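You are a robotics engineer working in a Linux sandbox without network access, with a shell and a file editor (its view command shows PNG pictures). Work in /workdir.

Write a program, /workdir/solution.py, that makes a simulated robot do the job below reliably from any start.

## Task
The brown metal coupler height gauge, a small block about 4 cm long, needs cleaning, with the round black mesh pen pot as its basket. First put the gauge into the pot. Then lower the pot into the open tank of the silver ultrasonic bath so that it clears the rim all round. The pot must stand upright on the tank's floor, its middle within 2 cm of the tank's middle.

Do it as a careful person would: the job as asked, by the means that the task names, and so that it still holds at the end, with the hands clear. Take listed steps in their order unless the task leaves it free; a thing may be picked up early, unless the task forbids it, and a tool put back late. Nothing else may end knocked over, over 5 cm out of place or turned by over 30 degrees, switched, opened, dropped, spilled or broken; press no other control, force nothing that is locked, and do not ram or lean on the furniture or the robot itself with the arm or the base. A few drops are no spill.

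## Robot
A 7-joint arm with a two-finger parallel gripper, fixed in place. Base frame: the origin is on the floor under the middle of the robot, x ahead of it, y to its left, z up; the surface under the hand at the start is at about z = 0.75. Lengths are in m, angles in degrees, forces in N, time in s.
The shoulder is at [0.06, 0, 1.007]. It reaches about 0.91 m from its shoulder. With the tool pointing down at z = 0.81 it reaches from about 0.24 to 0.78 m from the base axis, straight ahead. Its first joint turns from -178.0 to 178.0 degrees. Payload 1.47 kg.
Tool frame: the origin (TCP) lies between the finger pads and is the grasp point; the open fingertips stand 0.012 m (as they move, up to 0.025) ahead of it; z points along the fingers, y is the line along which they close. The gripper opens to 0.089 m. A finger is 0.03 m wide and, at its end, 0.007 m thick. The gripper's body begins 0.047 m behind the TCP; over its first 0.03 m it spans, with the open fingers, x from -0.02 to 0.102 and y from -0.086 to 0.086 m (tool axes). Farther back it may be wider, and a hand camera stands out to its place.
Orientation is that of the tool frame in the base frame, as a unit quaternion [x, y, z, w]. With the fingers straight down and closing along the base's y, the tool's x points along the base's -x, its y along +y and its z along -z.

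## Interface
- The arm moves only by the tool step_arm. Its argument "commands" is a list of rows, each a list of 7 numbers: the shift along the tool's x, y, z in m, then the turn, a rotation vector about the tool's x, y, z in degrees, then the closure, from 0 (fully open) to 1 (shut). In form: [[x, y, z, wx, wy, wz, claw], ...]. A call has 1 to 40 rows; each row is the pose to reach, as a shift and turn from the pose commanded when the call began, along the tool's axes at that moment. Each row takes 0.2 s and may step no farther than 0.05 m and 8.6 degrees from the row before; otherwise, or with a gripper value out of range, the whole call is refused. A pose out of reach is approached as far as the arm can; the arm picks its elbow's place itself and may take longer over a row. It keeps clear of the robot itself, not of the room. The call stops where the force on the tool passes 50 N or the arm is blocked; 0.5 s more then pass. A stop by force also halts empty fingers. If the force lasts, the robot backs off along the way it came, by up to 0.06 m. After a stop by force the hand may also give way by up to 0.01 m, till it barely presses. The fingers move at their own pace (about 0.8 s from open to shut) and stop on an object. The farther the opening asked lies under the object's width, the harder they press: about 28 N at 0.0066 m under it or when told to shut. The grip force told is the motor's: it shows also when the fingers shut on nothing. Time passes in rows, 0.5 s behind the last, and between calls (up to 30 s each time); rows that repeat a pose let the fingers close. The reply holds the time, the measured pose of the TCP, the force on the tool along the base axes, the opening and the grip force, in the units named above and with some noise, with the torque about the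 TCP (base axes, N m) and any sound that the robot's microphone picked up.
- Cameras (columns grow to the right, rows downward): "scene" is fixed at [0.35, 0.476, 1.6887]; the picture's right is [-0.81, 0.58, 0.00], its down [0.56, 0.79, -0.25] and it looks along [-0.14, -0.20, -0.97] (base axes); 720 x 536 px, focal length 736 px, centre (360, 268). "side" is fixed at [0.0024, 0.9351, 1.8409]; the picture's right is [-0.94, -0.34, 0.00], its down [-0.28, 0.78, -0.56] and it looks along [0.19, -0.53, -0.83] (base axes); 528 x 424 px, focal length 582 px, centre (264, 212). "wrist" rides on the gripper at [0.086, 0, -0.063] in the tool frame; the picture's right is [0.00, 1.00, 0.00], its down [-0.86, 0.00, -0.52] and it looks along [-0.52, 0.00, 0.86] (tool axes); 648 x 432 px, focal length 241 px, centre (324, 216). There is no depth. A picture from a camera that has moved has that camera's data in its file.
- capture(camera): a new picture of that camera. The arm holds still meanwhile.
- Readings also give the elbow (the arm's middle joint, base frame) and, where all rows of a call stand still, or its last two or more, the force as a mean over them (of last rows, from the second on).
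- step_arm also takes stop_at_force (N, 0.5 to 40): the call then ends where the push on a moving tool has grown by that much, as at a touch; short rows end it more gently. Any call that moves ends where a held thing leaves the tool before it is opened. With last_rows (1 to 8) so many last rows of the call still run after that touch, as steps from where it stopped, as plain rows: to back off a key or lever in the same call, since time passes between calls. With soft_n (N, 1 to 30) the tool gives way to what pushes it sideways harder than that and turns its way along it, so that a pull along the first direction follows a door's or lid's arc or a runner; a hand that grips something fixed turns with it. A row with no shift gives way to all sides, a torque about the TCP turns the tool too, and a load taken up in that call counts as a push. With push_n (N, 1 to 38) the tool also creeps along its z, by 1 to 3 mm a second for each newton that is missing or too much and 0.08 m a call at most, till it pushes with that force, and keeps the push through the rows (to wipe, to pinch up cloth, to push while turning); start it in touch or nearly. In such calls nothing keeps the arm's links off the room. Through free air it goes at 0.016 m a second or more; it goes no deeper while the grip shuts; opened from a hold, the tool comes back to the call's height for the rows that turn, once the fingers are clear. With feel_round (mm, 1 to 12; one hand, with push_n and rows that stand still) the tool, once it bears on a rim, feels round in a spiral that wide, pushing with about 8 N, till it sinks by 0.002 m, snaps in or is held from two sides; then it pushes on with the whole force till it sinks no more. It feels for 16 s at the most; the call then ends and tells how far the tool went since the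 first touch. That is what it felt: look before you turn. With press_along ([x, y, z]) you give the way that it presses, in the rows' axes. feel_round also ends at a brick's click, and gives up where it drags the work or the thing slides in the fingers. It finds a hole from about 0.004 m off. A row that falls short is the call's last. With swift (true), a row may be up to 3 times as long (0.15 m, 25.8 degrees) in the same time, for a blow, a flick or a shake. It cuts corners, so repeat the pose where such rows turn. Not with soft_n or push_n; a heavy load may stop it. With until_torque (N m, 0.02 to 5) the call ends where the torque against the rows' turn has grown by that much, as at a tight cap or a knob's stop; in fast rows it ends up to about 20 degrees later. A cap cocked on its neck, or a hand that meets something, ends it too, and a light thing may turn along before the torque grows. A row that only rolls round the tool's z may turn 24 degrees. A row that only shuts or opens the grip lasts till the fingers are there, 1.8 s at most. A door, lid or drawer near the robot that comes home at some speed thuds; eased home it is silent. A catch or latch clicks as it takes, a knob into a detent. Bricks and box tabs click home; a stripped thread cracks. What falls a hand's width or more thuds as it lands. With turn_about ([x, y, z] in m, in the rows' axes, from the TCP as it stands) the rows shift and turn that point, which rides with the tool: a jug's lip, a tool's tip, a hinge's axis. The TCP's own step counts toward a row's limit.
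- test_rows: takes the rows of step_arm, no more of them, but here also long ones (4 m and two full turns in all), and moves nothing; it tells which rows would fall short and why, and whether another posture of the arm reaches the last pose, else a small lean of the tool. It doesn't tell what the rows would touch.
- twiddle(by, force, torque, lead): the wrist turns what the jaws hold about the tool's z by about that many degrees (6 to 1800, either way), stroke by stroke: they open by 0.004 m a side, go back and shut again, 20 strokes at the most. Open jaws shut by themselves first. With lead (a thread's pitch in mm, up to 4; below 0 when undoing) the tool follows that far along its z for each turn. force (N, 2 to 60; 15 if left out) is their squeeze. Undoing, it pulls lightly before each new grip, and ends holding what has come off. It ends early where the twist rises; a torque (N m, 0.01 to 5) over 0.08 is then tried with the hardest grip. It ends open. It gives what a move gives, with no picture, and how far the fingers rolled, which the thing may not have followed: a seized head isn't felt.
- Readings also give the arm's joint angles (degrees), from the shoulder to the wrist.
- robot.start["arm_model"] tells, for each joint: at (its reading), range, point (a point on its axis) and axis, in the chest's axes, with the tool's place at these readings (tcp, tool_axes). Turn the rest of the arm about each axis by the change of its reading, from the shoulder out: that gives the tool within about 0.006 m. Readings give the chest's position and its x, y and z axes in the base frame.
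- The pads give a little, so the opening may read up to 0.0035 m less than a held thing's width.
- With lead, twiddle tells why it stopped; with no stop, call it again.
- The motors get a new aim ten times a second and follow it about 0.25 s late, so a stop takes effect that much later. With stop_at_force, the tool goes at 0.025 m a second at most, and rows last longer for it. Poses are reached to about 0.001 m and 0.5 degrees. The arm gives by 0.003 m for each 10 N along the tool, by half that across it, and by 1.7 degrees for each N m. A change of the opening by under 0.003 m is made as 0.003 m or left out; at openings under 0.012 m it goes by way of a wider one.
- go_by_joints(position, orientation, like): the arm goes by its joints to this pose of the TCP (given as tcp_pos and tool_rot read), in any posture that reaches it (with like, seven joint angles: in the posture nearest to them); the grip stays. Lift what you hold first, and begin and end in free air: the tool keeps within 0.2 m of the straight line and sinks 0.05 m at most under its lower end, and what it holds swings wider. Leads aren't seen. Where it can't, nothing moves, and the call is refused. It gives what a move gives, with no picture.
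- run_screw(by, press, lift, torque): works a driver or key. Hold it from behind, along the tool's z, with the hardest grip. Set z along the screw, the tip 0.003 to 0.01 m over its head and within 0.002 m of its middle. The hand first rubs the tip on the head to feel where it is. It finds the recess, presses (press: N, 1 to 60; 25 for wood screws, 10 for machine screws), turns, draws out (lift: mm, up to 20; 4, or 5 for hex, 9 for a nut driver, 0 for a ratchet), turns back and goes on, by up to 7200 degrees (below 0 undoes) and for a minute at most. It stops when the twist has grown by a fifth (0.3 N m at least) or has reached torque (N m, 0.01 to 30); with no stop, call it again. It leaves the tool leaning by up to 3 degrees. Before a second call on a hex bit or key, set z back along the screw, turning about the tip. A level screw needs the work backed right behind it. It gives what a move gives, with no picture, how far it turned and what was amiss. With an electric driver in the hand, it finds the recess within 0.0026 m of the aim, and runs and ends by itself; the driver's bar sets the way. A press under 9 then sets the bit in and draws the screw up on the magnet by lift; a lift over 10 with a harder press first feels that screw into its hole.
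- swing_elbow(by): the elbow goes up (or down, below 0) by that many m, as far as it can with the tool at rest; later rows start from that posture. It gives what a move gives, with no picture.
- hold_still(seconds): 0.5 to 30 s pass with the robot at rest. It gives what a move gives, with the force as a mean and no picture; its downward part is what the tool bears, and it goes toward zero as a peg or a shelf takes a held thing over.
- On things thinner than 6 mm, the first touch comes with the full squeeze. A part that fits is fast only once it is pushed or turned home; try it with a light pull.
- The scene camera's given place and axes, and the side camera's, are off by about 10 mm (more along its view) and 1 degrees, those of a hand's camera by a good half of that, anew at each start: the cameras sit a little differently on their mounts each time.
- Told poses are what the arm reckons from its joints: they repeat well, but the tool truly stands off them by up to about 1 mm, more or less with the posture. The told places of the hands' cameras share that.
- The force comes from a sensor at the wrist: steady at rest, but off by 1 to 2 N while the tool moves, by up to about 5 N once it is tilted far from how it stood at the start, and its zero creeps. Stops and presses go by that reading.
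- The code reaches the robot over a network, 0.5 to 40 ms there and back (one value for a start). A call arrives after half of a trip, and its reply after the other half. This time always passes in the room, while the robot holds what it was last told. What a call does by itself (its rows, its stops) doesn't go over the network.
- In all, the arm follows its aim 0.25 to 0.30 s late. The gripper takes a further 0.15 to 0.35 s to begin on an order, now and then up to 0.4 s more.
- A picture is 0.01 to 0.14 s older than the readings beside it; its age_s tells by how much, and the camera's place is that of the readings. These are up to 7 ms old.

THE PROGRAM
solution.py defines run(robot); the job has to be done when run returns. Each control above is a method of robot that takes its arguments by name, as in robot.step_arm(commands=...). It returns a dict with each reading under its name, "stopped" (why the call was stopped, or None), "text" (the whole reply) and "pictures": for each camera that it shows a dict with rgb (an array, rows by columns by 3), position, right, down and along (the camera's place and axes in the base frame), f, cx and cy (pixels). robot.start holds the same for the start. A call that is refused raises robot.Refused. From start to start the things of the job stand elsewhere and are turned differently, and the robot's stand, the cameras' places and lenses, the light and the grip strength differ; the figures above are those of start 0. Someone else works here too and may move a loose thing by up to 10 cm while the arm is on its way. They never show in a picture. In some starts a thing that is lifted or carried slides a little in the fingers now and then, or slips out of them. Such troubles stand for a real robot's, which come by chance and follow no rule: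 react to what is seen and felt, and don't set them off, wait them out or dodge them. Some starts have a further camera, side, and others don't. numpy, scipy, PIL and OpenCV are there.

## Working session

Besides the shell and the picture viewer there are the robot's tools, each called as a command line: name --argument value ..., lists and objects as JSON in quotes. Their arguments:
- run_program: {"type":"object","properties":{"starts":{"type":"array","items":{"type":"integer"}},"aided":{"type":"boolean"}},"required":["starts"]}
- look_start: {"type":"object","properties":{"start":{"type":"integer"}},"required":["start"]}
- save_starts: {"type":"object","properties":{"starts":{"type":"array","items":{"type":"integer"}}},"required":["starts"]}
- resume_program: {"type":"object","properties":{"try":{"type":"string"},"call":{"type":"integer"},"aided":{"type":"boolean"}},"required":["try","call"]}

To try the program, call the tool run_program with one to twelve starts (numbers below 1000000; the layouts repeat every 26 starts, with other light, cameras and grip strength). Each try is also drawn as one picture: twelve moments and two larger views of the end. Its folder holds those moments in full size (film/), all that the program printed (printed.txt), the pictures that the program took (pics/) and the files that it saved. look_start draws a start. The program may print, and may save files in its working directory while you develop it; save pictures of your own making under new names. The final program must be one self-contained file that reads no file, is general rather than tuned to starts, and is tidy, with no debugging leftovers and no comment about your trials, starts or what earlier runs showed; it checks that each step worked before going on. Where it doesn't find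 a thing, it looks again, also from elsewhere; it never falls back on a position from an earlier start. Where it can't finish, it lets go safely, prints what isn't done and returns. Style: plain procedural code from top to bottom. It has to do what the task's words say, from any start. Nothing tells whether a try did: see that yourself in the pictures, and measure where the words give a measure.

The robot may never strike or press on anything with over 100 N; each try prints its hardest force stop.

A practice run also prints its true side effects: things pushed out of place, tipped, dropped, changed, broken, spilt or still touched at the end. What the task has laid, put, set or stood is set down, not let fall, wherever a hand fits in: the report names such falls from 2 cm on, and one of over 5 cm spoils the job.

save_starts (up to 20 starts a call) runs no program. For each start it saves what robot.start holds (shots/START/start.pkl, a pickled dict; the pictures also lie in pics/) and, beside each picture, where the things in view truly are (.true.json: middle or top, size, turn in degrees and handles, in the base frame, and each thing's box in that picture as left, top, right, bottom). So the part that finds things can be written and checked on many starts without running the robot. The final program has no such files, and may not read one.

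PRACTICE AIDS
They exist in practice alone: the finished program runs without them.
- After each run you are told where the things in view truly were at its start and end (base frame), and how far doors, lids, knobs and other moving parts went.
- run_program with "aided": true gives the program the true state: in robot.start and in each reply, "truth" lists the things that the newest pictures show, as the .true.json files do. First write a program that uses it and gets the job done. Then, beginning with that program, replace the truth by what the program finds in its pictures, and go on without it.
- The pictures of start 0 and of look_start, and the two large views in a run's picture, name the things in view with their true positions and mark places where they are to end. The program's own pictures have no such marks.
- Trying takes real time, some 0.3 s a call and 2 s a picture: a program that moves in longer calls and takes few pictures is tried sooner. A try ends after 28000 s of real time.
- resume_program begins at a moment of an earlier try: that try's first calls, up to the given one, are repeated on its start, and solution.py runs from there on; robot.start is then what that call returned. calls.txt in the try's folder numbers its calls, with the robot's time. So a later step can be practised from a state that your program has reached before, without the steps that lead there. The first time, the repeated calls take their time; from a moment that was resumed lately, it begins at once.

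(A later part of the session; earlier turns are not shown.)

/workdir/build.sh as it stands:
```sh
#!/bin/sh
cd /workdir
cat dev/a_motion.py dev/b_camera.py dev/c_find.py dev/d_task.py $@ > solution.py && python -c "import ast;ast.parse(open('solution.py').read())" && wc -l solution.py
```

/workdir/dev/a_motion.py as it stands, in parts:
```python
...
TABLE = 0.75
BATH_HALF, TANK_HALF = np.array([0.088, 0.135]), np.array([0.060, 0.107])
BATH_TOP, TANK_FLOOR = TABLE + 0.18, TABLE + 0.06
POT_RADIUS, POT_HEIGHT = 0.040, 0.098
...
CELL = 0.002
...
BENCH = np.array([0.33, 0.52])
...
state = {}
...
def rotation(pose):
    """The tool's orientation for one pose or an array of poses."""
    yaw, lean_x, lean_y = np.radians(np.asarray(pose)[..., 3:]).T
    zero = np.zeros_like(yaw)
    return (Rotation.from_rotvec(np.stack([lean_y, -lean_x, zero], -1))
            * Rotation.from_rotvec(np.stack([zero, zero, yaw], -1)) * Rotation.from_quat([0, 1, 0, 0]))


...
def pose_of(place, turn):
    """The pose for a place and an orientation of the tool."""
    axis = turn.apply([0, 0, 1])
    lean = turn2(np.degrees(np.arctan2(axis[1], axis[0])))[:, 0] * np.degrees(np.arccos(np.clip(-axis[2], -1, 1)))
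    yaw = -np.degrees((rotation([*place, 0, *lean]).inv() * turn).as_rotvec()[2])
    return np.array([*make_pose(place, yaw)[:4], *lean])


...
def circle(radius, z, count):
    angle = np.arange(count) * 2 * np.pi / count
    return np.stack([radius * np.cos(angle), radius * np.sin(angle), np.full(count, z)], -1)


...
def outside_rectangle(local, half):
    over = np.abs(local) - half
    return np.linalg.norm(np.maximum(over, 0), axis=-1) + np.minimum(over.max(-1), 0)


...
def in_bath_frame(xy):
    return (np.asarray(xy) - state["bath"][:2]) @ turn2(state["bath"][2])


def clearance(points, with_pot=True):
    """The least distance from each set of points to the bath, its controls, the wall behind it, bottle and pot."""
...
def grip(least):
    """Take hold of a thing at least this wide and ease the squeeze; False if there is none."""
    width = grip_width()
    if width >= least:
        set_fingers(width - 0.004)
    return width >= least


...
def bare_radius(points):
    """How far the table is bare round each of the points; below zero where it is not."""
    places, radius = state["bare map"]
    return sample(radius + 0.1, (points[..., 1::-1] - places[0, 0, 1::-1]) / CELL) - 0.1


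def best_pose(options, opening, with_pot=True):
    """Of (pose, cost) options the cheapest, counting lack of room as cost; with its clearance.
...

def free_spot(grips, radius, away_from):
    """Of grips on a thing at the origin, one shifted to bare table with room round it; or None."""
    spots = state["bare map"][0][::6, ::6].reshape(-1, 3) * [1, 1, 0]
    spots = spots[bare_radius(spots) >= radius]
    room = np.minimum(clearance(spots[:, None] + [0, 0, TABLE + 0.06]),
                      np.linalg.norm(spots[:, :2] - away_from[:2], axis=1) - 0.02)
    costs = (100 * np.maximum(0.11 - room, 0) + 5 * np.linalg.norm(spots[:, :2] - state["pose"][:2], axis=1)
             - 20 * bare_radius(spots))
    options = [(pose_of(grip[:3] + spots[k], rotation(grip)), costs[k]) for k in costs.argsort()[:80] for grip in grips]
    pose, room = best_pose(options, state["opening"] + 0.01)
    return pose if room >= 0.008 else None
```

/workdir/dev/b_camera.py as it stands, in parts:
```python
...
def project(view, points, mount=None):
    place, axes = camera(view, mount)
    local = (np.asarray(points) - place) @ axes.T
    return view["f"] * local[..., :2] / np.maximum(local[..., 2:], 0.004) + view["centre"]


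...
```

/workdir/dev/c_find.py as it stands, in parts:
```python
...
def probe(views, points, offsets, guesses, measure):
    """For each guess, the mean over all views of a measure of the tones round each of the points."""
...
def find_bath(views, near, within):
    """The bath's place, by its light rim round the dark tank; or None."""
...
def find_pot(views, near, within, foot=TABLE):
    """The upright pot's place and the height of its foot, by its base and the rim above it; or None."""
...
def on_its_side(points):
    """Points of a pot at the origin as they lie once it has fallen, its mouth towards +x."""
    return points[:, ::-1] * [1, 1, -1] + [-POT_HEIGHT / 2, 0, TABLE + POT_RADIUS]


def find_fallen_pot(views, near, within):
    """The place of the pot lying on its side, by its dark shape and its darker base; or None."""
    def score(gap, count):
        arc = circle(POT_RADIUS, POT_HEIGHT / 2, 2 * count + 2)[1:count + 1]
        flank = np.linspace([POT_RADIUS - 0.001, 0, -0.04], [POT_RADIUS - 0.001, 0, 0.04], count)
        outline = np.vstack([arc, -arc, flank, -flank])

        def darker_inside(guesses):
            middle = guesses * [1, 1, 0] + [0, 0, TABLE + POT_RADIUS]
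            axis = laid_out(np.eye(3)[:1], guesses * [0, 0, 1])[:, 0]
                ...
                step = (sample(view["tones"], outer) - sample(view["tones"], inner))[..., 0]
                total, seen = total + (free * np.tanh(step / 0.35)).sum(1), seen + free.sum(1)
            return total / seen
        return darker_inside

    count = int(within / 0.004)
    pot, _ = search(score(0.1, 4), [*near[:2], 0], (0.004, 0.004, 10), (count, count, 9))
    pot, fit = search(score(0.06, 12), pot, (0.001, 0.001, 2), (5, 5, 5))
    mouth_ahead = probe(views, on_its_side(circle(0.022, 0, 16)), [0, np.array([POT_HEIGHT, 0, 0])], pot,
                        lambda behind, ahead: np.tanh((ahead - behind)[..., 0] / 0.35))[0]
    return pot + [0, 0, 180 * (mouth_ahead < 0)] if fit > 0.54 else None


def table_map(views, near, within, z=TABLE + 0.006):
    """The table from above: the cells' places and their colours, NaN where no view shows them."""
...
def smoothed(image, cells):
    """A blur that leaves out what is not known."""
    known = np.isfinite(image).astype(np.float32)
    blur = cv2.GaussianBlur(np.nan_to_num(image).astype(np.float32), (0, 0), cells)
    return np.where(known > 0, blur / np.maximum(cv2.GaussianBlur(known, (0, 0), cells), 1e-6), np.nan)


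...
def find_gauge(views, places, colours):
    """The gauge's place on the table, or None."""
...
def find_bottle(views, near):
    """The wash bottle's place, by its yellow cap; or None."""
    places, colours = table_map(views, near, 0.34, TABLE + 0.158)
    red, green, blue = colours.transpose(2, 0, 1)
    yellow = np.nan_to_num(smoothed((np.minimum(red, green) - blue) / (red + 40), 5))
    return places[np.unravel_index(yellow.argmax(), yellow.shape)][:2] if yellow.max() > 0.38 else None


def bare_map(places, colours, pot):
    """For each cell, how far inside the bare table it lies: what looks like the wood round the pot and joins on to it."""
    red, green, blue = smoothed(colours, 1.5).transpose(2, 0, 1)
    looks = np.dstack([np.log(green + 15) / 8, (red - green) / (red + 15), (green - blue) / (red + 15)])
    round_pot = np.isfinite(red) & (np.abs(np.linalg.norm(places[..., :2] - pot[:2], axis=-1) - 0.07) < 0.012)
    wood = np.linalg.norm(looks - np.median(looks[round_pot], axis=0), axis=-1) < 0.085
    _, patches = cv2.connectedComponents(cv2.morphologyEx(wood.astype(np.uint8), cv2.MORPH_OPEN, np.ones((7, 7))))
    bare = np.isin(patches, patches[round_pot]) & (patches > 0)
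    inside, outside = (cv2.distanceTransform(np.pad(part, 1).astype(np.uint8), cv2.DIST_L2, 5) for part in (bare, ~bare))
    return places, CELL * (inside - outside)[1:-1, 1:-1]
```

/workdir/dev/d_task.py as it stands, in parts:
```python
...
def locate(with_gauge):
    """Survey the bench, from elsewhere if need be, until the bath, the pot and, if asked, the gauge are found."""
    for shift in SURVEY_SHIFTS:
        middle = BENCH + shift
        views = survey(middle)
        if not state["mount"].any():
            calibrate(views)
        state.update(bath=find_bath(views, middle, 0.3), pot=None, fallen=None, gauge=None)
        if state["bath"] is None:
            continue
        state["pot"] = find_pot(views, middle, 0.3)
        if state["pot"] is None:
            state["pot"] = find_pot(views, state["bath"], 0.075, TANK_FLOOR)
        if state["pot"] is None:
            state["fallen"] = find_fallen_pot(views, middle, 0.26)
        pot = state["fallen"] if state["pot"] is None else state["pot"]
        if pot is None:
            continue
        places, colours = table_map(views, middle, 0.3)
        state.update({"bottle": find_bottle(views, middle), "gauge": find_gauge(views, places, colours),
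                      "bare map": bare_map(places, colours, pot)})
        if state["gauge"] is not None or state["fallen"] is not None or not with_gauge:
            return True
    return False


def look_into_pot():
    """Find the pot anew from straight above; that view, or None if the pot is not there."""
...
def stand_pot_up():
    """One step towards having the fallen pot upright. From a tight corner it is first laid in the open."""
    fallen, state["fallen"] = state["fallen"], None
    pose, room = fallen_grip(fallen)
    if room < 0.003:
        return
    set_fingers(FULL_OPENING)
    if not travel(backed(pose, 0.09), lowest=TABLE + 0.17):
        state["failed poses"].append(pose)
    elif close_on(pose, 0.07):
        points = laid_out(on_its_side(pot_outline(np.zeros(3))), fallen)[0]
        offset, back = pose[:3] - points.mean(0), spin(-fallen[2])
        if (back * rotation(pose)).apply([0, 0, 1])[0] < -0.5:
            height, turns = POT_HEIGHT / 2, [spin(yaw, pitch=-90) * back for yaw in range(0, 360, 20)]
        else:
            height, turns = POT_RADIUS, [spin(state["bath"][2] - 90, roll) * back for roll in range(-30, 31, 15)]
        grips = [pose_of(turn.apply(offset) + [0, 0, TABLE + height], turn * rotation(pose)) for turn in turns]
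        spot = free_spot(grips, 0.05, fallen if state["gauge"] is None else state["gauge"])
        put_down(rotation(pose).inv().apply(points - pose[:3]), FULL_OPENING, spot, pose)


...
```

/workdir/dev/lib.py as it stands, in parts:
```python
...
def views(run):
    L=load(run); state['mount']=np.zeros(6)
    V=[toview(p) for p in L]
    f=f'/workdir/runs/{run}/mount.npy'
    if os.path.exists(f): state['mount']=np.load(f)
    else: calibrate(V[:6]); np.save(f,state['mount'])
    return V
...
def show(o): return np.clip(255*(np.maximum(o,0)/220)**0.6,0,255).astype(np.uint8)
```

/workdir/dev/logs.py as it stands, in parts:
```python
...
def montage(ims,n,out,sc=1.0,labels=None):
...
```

View /workdir/runs/018_start33/film.png

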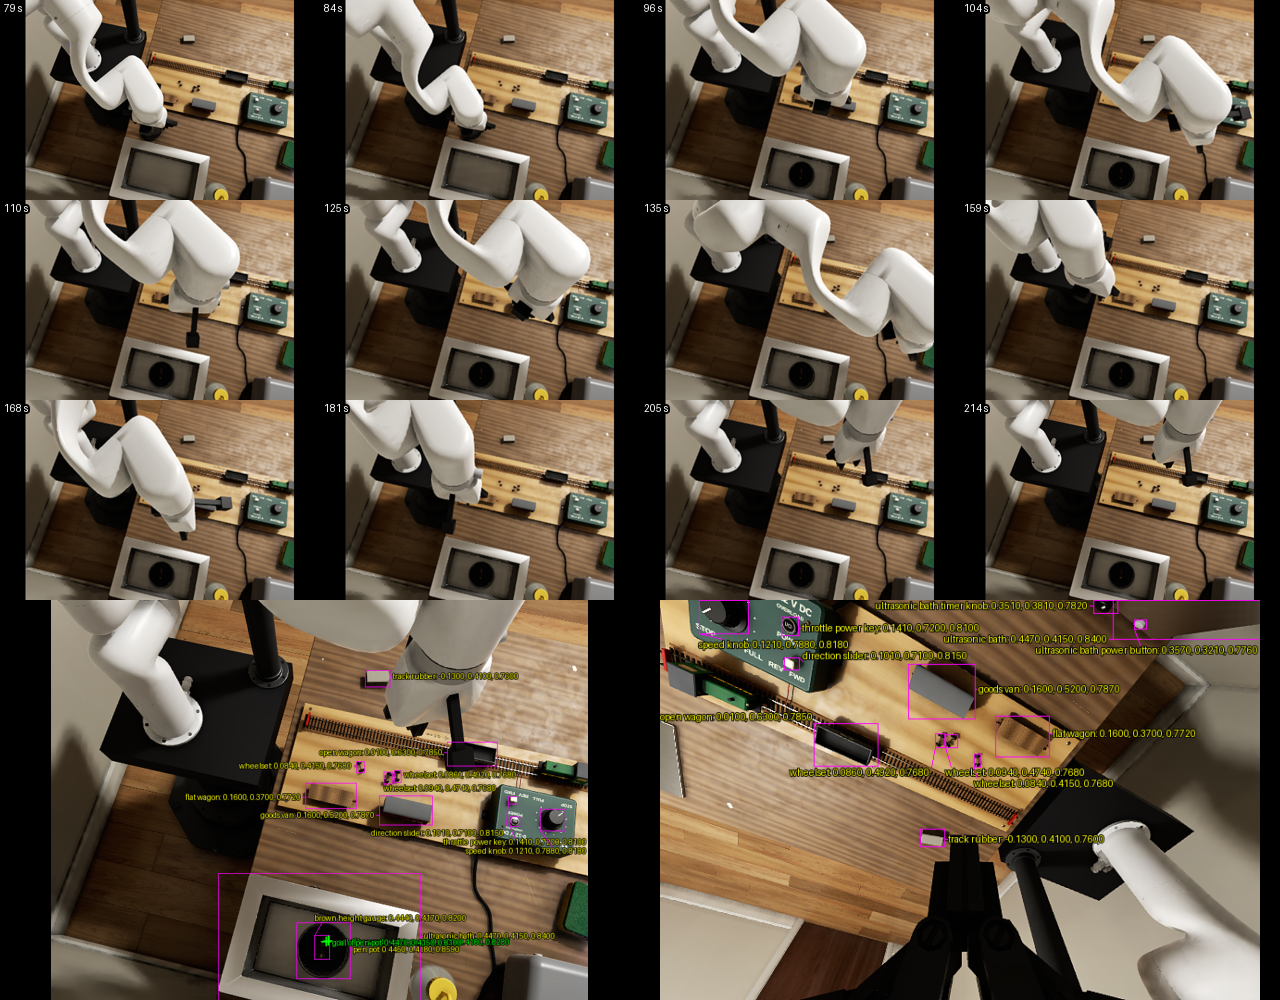

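```bash
cd /workdir && cat dev/logs.py && cat > dev/t_m.py <<'E'
exec(open('/workdir/dev/lib.py').read())
V=views('019_start34')
ims=[]
for k0,c in ((0,[0.302,0.508]),(12,[0.259,0.345])):
    for v in V[k0:k0+6]:
        px=project(v,np.array([[*c,0.79]]))[0].astype(int)
        im=np.pad(show(v['rgb']),((100,100),(100,100),(0,0)))[px[1]+100-70:px[1]+100+70,px[0]+100-70:px[0]+100+70]
        im=cv2.resize(im,None,fx=2,fy=2,interpolation=cv2.INTER_CUBIC)
        q=(project(v,np.array([[c[0],c[1]+0.049,0.79]]))[0]-px+70)*2
        cv2.circle(im,tuple(q.astype(int).tolist()),3,(255,0,0),-1)
        ims.append(im)
    print(V[k0]['truth'].get('pen pot'))
o=np.vstack([np.hstack(ims[i:i+4]) for i in (0,4,8)])
cv2.imwrite('m.png',o[...,::-1])
E
python dev/t_m.py
```

```text
import pickle, cv2, numpy as np, glob
def load(run):
    L=pickle.load(open(f'/workdir/runs/{run}/log.pkl','rb'))
    for p in L:
        p['rgb']=cv2.imdecode(p['png'],1)
    return L
def montage(ims,n,out,sc=1.0,labels=None):
    ims=[i.copy() if i.ndim==3 else np.dstack([i]*3) for i in ims]
    h=max(i.shape[0] for i in ims); w=max(i.shape[1] for i in ims)
    ims=[cv2.copyMakeBorder(i,0,h-i.shape[0],0,w-i.shape[1],0) for i in ims]
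    if labels:
        for i,l in zip(ims,labels): cv2.putText(i,str(l),(3,14),0,0.5,(0,255,0),1)
    while len(ims)%n: ims.append(np.zeros_like(ims[0]))
    m=np.vstack([np.hstack(ims[i:i+n]) for i in range(0,len(ims),n)])
    cv2.imwrite(out,cv2.resize(m,None,fx=sc,fy=sc,interpolation=cv2.INTER_CUBIC if sc>1 else cv2.INTER_AREA)[...,::-1])
{'name': 'pen pot', 'centre': [0.302, 0.506, 0.789], 'size': [0.08, 0.08, 0.098], 'yaw': 169.0, 'tilt': 91, 'foot_top_z': [0.732, 0.847]}
{'name': 'pen pot', 'centre': [0.259, 0.346, 0.789], 'size': [0.08, 0.08, 0.098], 'yaw': -3.0, 'tilt': 91, 'foot_top_z': [0.74, 0.839]}
```

View /workdir/m.png

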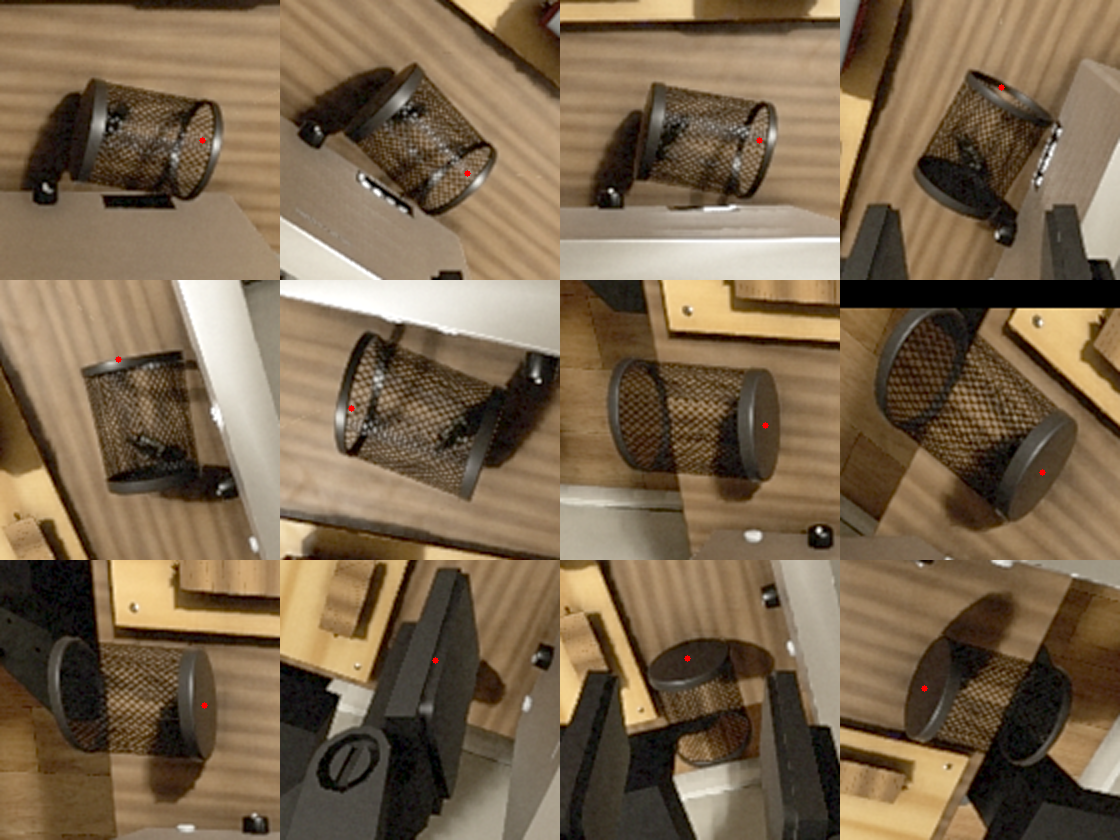

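```bash
cd /workdir && python - <<'E'
import re
p='dev/c_find.py'; s=open(p).read()
s=s.replace('''"""The place of the pot lying on its side, by its dark shape and its darker base; or None."""''','''"""The place of the pot lying on its side, by its dark shape and the wood that shows through its mouth; or None."""''')
s=s.replace("lambda behind, ahead: np.tanh((ahead - behind)[..., 0] / 0.35))[0]","lambda behind, ahead: np.tanh((ahead - behind)[..., 1] / 0.35))[0]")
i=s.index('def bare_map')
s=s[:i]+'''def bare_map(places, colours):
    """For each cell, how far inside the bare table it lies: what looks like the wood before the bath and joins on
    to it. The table ends beside the bath."""
    red, green, blue = smoothed(colours, 1.5).transpose(2, 0, 1)
    looks = np.dstack([np.log(green + 15) / 8, (red - green) / (red + 15), (green - blue) / (red + 15)])
    local = in_bath_frame(places[..., :2])
    front = np.isfinite(red) & (outside_rectangle(local + [0.16, 0], [0.04, BATH_HALF[1]]) < 0)
    wood = np.linalg.norm(looks - np.median(looks[front], axis=0), axis=-1) < 0.085
    if state["fallen"] is not None:
        wood |= np.linalg.norm(places[..., :2] - state["fallen"][:2], axis=-1) < 0.07
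    wood &= local[..., 1] > -BATH_HALF[1] - 0.01
    _, patches = cv2.connectedComponents(cv2.morphologyEx(wood.astype(np.uint8), cv2.MORPH_OPEN, np.ones((7, 7))))
    bare = np.isin(patches, patches[front]) & (patches > 0)
    inside, outside = (cv2.distanceTransform(np.pad(part, 1).astype(np.uint8), cv2.DIST_L2, 5) for part in (bare, ~bare))
    return places, CELL * (inside - outside)[1:-1, 1:-1]
'''
open(p,'w').write(s)

p='dev/a_motion.py'; s=open(p).read()
old=s[s.index('def free_spot'):]
new='''def free_spot(grips, radius, away_from):
    """Of grips on a thing at the origin, one shifted to bare table with room round it; or None."""
    spots = state["bare map"][0][::6, ::6].reshape(-1, 3) * [1, 1, 0]
    spots = spots[bare_radius(spots) >= radius]
    room = clearance(spots[:, None] + [0, 0, TABLE + 0.06])
    if away_from is not None:
        room = np.minimum(room, np.linalg.norm(spots[:, :2] - away_from[:2], axis=1) - 0.02)
    costs = (100 * np.maximum(0.11 - room, 0) + 5 * np.linalg.norm(spots[:, :2] - state["pose"][:2], axis=1)
             - 50 * bare_radius(spots))
    options = [(pose_of(grip[:3] + spots[k], rotation(grip)), costs[k]) for k in costs.argsort()[:80] for grip in grips]
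    pose, room = best_pose(options, state["opening"] + 0.01)
    return pose if room >= 0.008 else None
'''
s=s.replace(old,new)
open(p,'w').write(s)

p='dev/d_task.py'; s=open(p).read()
old=s[s.index('        state["pot"] = find_pot(views, middle, 0.3)'):s.index('        if state["gauge"] is not None or state["fallen"] is not None or not with_gauge:')]
new='''        state["pot"] = find_pot(views, middle, 0.3)
        if state["pot"] is None:
            state["fallen"] = find_fallen_pot(views, middle, 0.26)
        places, colours = table_map(views, middle, 0.3)
        state.update({"bottle": find_bottle(views, middle), "gauge": find_gauge(views, places, colours),
                      "bare map": bare_map(places, colours)})
        if state["pot"] is None and state["fallen"] is None:
            state["pot"] = np.array([*state["bath"][:2], TANK_FLOOR])
            if look_into_pot() is None:
                continue
'''
s=s.replace(old,new)
s=s.replace('spot = free_spot(grips, 0.05, fallen if state["gauge"] is None else state["gauge"])','spot = free_spot(grips, 0.05, state["gauge"])')
open(p,'w').write(s)
E
cat dev/t_f2.py; cat > dev/t_m2.py <<'E'
exec(open('/workdir/dev/lib.py').read())
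ims=[]
for run,ks in (('019_start34',(0,6,12)),('013_start34',None),('013_start33',None),('013_start20',(0,)),('013_start27',(0,)),('013_start30',(0,))):
    V=views(run); S=[v for v in V if v['tag']=='survey']
    for k in (ks or (len(S)-24,len(S)-18)):
        W=S[k:k+6]; state.update(pot=None,fallen=None,bottle=None)
        state['bath']=find_bath(W,BENCH,0.3); state['pot']=find_pot(W,BENCH,0.3)
        m=None
        if state['pot'] is None:
            f=state['fallen']=find_fallen_pot(W,BENCH,0.26)
            if f is not None:
                m=[probe(W,on_its_side(circle(0.022,0,16)),[0,np.array([POT_HEIGHT,0,0])],f,lambda b,a:np.tanh((a-b)[...,c]/0.35))[0] for c in (0,1)]
        print(run,k,state['fallen'],m,W[-1]['truth'].get('pen pot'))
        places,colours=table_map(W,BENCH,0.3); r=bare_map(places,colours)[1]
        im=show(np.nan_to_num(colours)); im[np.abs(r)<0.003]=(0,255,0); im[np.abs(r-0.05)<0.001]=(255,0,0); ims.append(im)
montage(ims,5,'m.png',0.9)
E
python dev/t_m2.py
```

```text
exec(open('/workdir/dev/lib.py').read())
ims=[]
for run,k in (('013_start33',-24),('013_start34',-24)):
    V=views(run); S=V[k:][:6]; t=time.time()
    f=find_fallen_pot(S,BENCH,0.26); print(f,time.time()-t)
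    state.update({'bath':find_bath(S,BENCH,.3),'pot':None,'failed poses':[],'opening':.078}); state['bottle']=find_bottle(S,BENCH)
    pl,co=table_map(S,BENCH,.3); state['bare map']=bare_map(pl,co,f)
    im=show(np.nan_to_num(co)); im[...,2][state['bare map'][1]>0]=255; ims+=[show(np.nan_to_num(co)),im]
    t=time.time(); pose,room=fallen_grip(f); print(pose,room,time.time()-t)
    points = laid_out(on_its_side(pot_outline(np.zeros(3))), f)[0]
    offset, back = pose[:3] - points.mean(0), spin(-f[2]); print((back * rotation(pose)).apply([0, 0, 1]))
    state['pose']=pose
    for height, turns in((POT_HEIGHT / 2, [spin(yaw, pitch=-90) * back for yaw in range(0, 360, 20)]),(POT_RADIUS, [spin(state["bath"][2] - 90, roll) * back for roll in range(-30, 31, 15)])):
        grips = [pose_of(turn.apply(offset) + [0, 0, TABLE + height], turn * rotation(pose)) for turn in turns]
        print(free_spot(grips,.05,f),time.time()-t)
for run in RUNS:
  if run[:3]=='013' and run[-2:] in('26','27','29','30','32','20'):
    V=views(run); S=V[:6]; b,p,g=tr(S[-1]); state.update(bath=b,pot=p)
    pl,co=table_map(S,BENCH,.3); m=bare_map(pl,co,p)[1]
    im=show(np.nan_to_num(co)); im[...,2][m>0]=255; ims+=[im]
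montage(ims,5,'/workdir/m.png')
019_start34 0 [ 0.302  0.508 80.   ] [np.float32(0.8822745), np.float32(0.39425156)] {'name': 'pen pot', 'centre': [0.302, 0.506, 0.789], 'size': [0.08, 0.08, 0.098], 'yaw': 169.0, 'tilt': 91, 'foot_top_z': [0.732, 0.847]}
019_start34 6 None None {'name': 'pen pot', 'centre': [0.259, 0.346, 0.789], 'size': [0.08, 0.08, 0.098], 'yaw': -3.0, 'tilt': 91, 'foot_top_z': [0.74, 0.839]}
019_start34 12 [ 0.259  0.345 90.   ] [np.float32(0.36341733), np.float32(0.07708156)] {'name': 'pen pot', 'centre': [0.259, 0.346, 0.789], 'size': [0.08, 0.08, 0.098], 'yaw': -3.0, 'tilt': 91, 'foot_top_z': [0.74, 0.839]}
013_start34 12 [ 0.302  0.508 80.   ] [np.float32(0.89591193), np.float32(0.44018665)] {'name': 'pen pot', 'centre': [0.302, 0.506, 0.789], 'size': [0.08, 0.08, 0.098], 'yaw': 169.0, 'tilt': 91, 'foot_top_z': [0.732, 0.847]}
013_start34 18 [ 0.302  0.508 80.   ] [np.float32(0.62126994), np.float32(0.5795984)] {'name': 'pen pot', 'centre': [0.302, 0.506, 0.789], 'size': [0.08, 0.08, 0.098], 'yaw': 169.0, 'tilt': 91, 'foot_top_z': [0.732, 0.847]}
013_start33 6 [ 0.289  0.462 94.   ] [np.float32(0.8343599), np.float32(0.426186)] {'name': 'pen pot', 'centre': [0.29, 0.465, 0.789], 'size': [0.08, 0.08, 0.098], 'yaw': -175.0, 'tilt': 90, 'foot_top_z': [0.742, 0.836]}
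013_start33 12 [ 0.289  0.467 94.   ] [np.float32(0.91853446), np.float32(0.6999821)] {'name': 'pen pot', 'centre': [0.29, 0.465, 0.789], 'size': [0.08, 0.08, 0.098], 'yaw': -175.0, 'tilt': 90, 'foot_top_z': [0.742, 0.836]}
013_start20 0 None None {'name': 'pen pot', 'centre': [0.266, 0.455, 0.799], 'size': [0.08, 0.08, 0.098], 'yaw': 122.0, 'tilt': 0, 'foot_top_z': [0.75, 0.848]}
013_start27 0 None None {'name': 'pen pot', 'centre': [0.26, 0.53, 0.799], 'size': [0.08, 0.08, 0.098], 'yaw': -57.0, 'tilt': 0, 'foot_top_z': [0.75, 0.848]}
013_start30 0 None None {'name': 'pen pot', 'centre': [0.284, 0.395, 0.799], 'size': [0.08, 0.08, 0.098], 'yaw': -71.0, 'tilt': 0, 'foot_top_z': [0.75, 0.848]}
```

View /workdir/m.png

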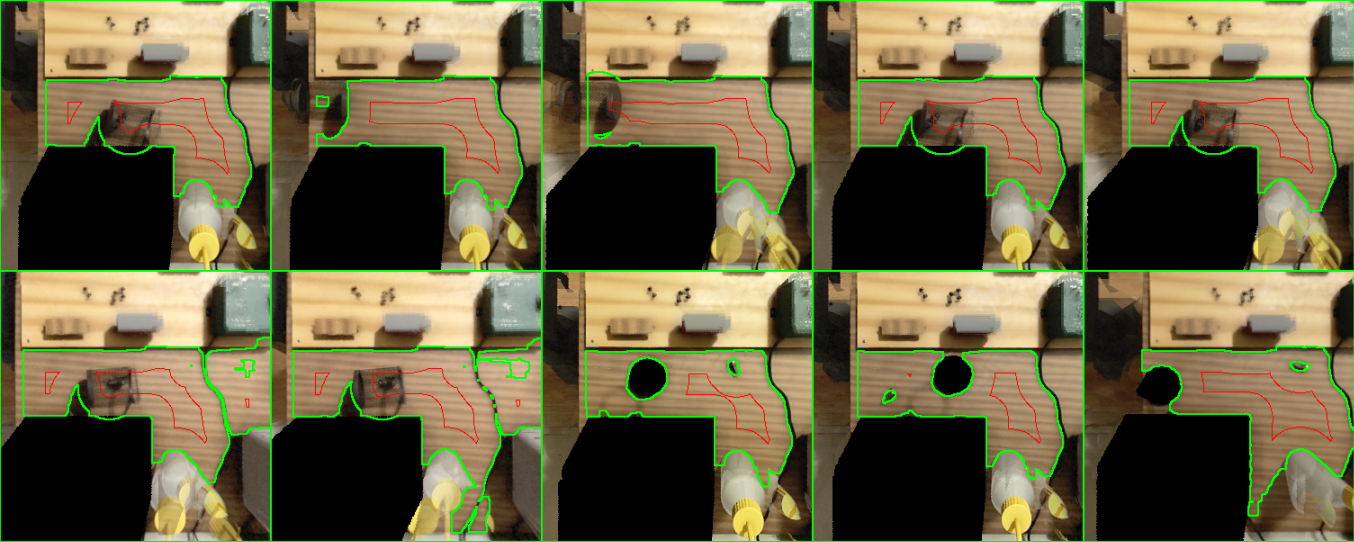

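```bash
cd /workdir && cat > dev/t_m3.py <<'E'
exec(open('/workdir/dev/lib.py').read())
for run,ks,fs in (('019_start34',(0,6,12),([.302,.508,80],[.259,.345,-90],[.259,.345,-90])),('013_start34',(12,18,24,30),[[.302,.508,80]]*4),('013_start33',(6,12,18,24),[[.29,.465,94]]*4)):
    V=views(run); S=[v for v in V if v['tag']=='survey']
    for k,f in zip(ks,fs):
        W=S[k:k+6]; f=np.array(f,float)
        pts=on_its_side(np.vstack([circle(r,0,24) for r in (0.012,0.022)]))
        H=np.array([POT_HEIGHT,0,0])
        out=[]
        for d in (0.002,0.003):
            d=np.array([0,d,0])
            out.append(probe(W,pts,[0,d,H,H+d],f,lambda a,b,c,e:np.tanh(np.abs(c-e)[...,0]/0.15)-np.tanh(np.abs(a-b)[...,0]/0.15))[0])
        print(run,k,np.array(out),np.array([probe(W,pts,[0,H],f,lambda b,a:np.tanh((a-b)[...,c]/0.35))[0] for c in (0,1)]))
E
python dev/t_m3.py
```

```text
019_start34 0 [0.2393 0.258 ] [0.9095 0.4806]
019_start34 6 [0.2017 0.2145] [-0.8015 -0.4864]
019_start34 12 [0.2712 0.2908] [-0.3965 -0.0743]
013_start34 12 [0.2526 0.2741] [0.9128 0.5212]
013_start34 18 [0.2276 0.2505] [0.6519 0.5797]
013_start34 24 [0.2853 0.2928] [0.8845 0.6069]
013_start34 30 [0.1755 0.2412] [0.8988 0.7334]
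013_start33 6 [0.1689 0.1633] [0.837  0.6216]
013_start33 12 [0.1189 0.1669] [0.8007 0.5229]
013_start33 18 [0.1369 0.1388] [0.9593 0.6654]
013_start33 24 [0.2027 0.2666] [0.6281 0.4691]
```

```bash
cd /workdir && python - <<'E'
p='dev/c_find.py'; s=open(p).read()
s=s.replace('by its dark shape and the wood that shows through its mouth; or None.','by its dark shape and the mesh that shows in its mouth; or None.')
i=s.index('    mouth_ahead = probe('); j=s.index('    return pot + [0, 0, 180')
s=s[:i]+'''    end, aside = np.array([POT_HEIGHT, 0, 0]), np.array([0, 0.003, 0])
    mouth_ahead = probe(views, on_its_side(circle(0.02, 0, 48)), [0, aside, end, end + aside], pot,
                        lambda a, b, c, d: (np.tanh(abs(c - d) / 0.15) - np.tanh(abs(a - b) / 0.15))[..., 0])[0]
'''+s[j:]
open(p,'w').write(s)
E
./build.sh dev/trace.py
```

```text
1019 solution.py
```

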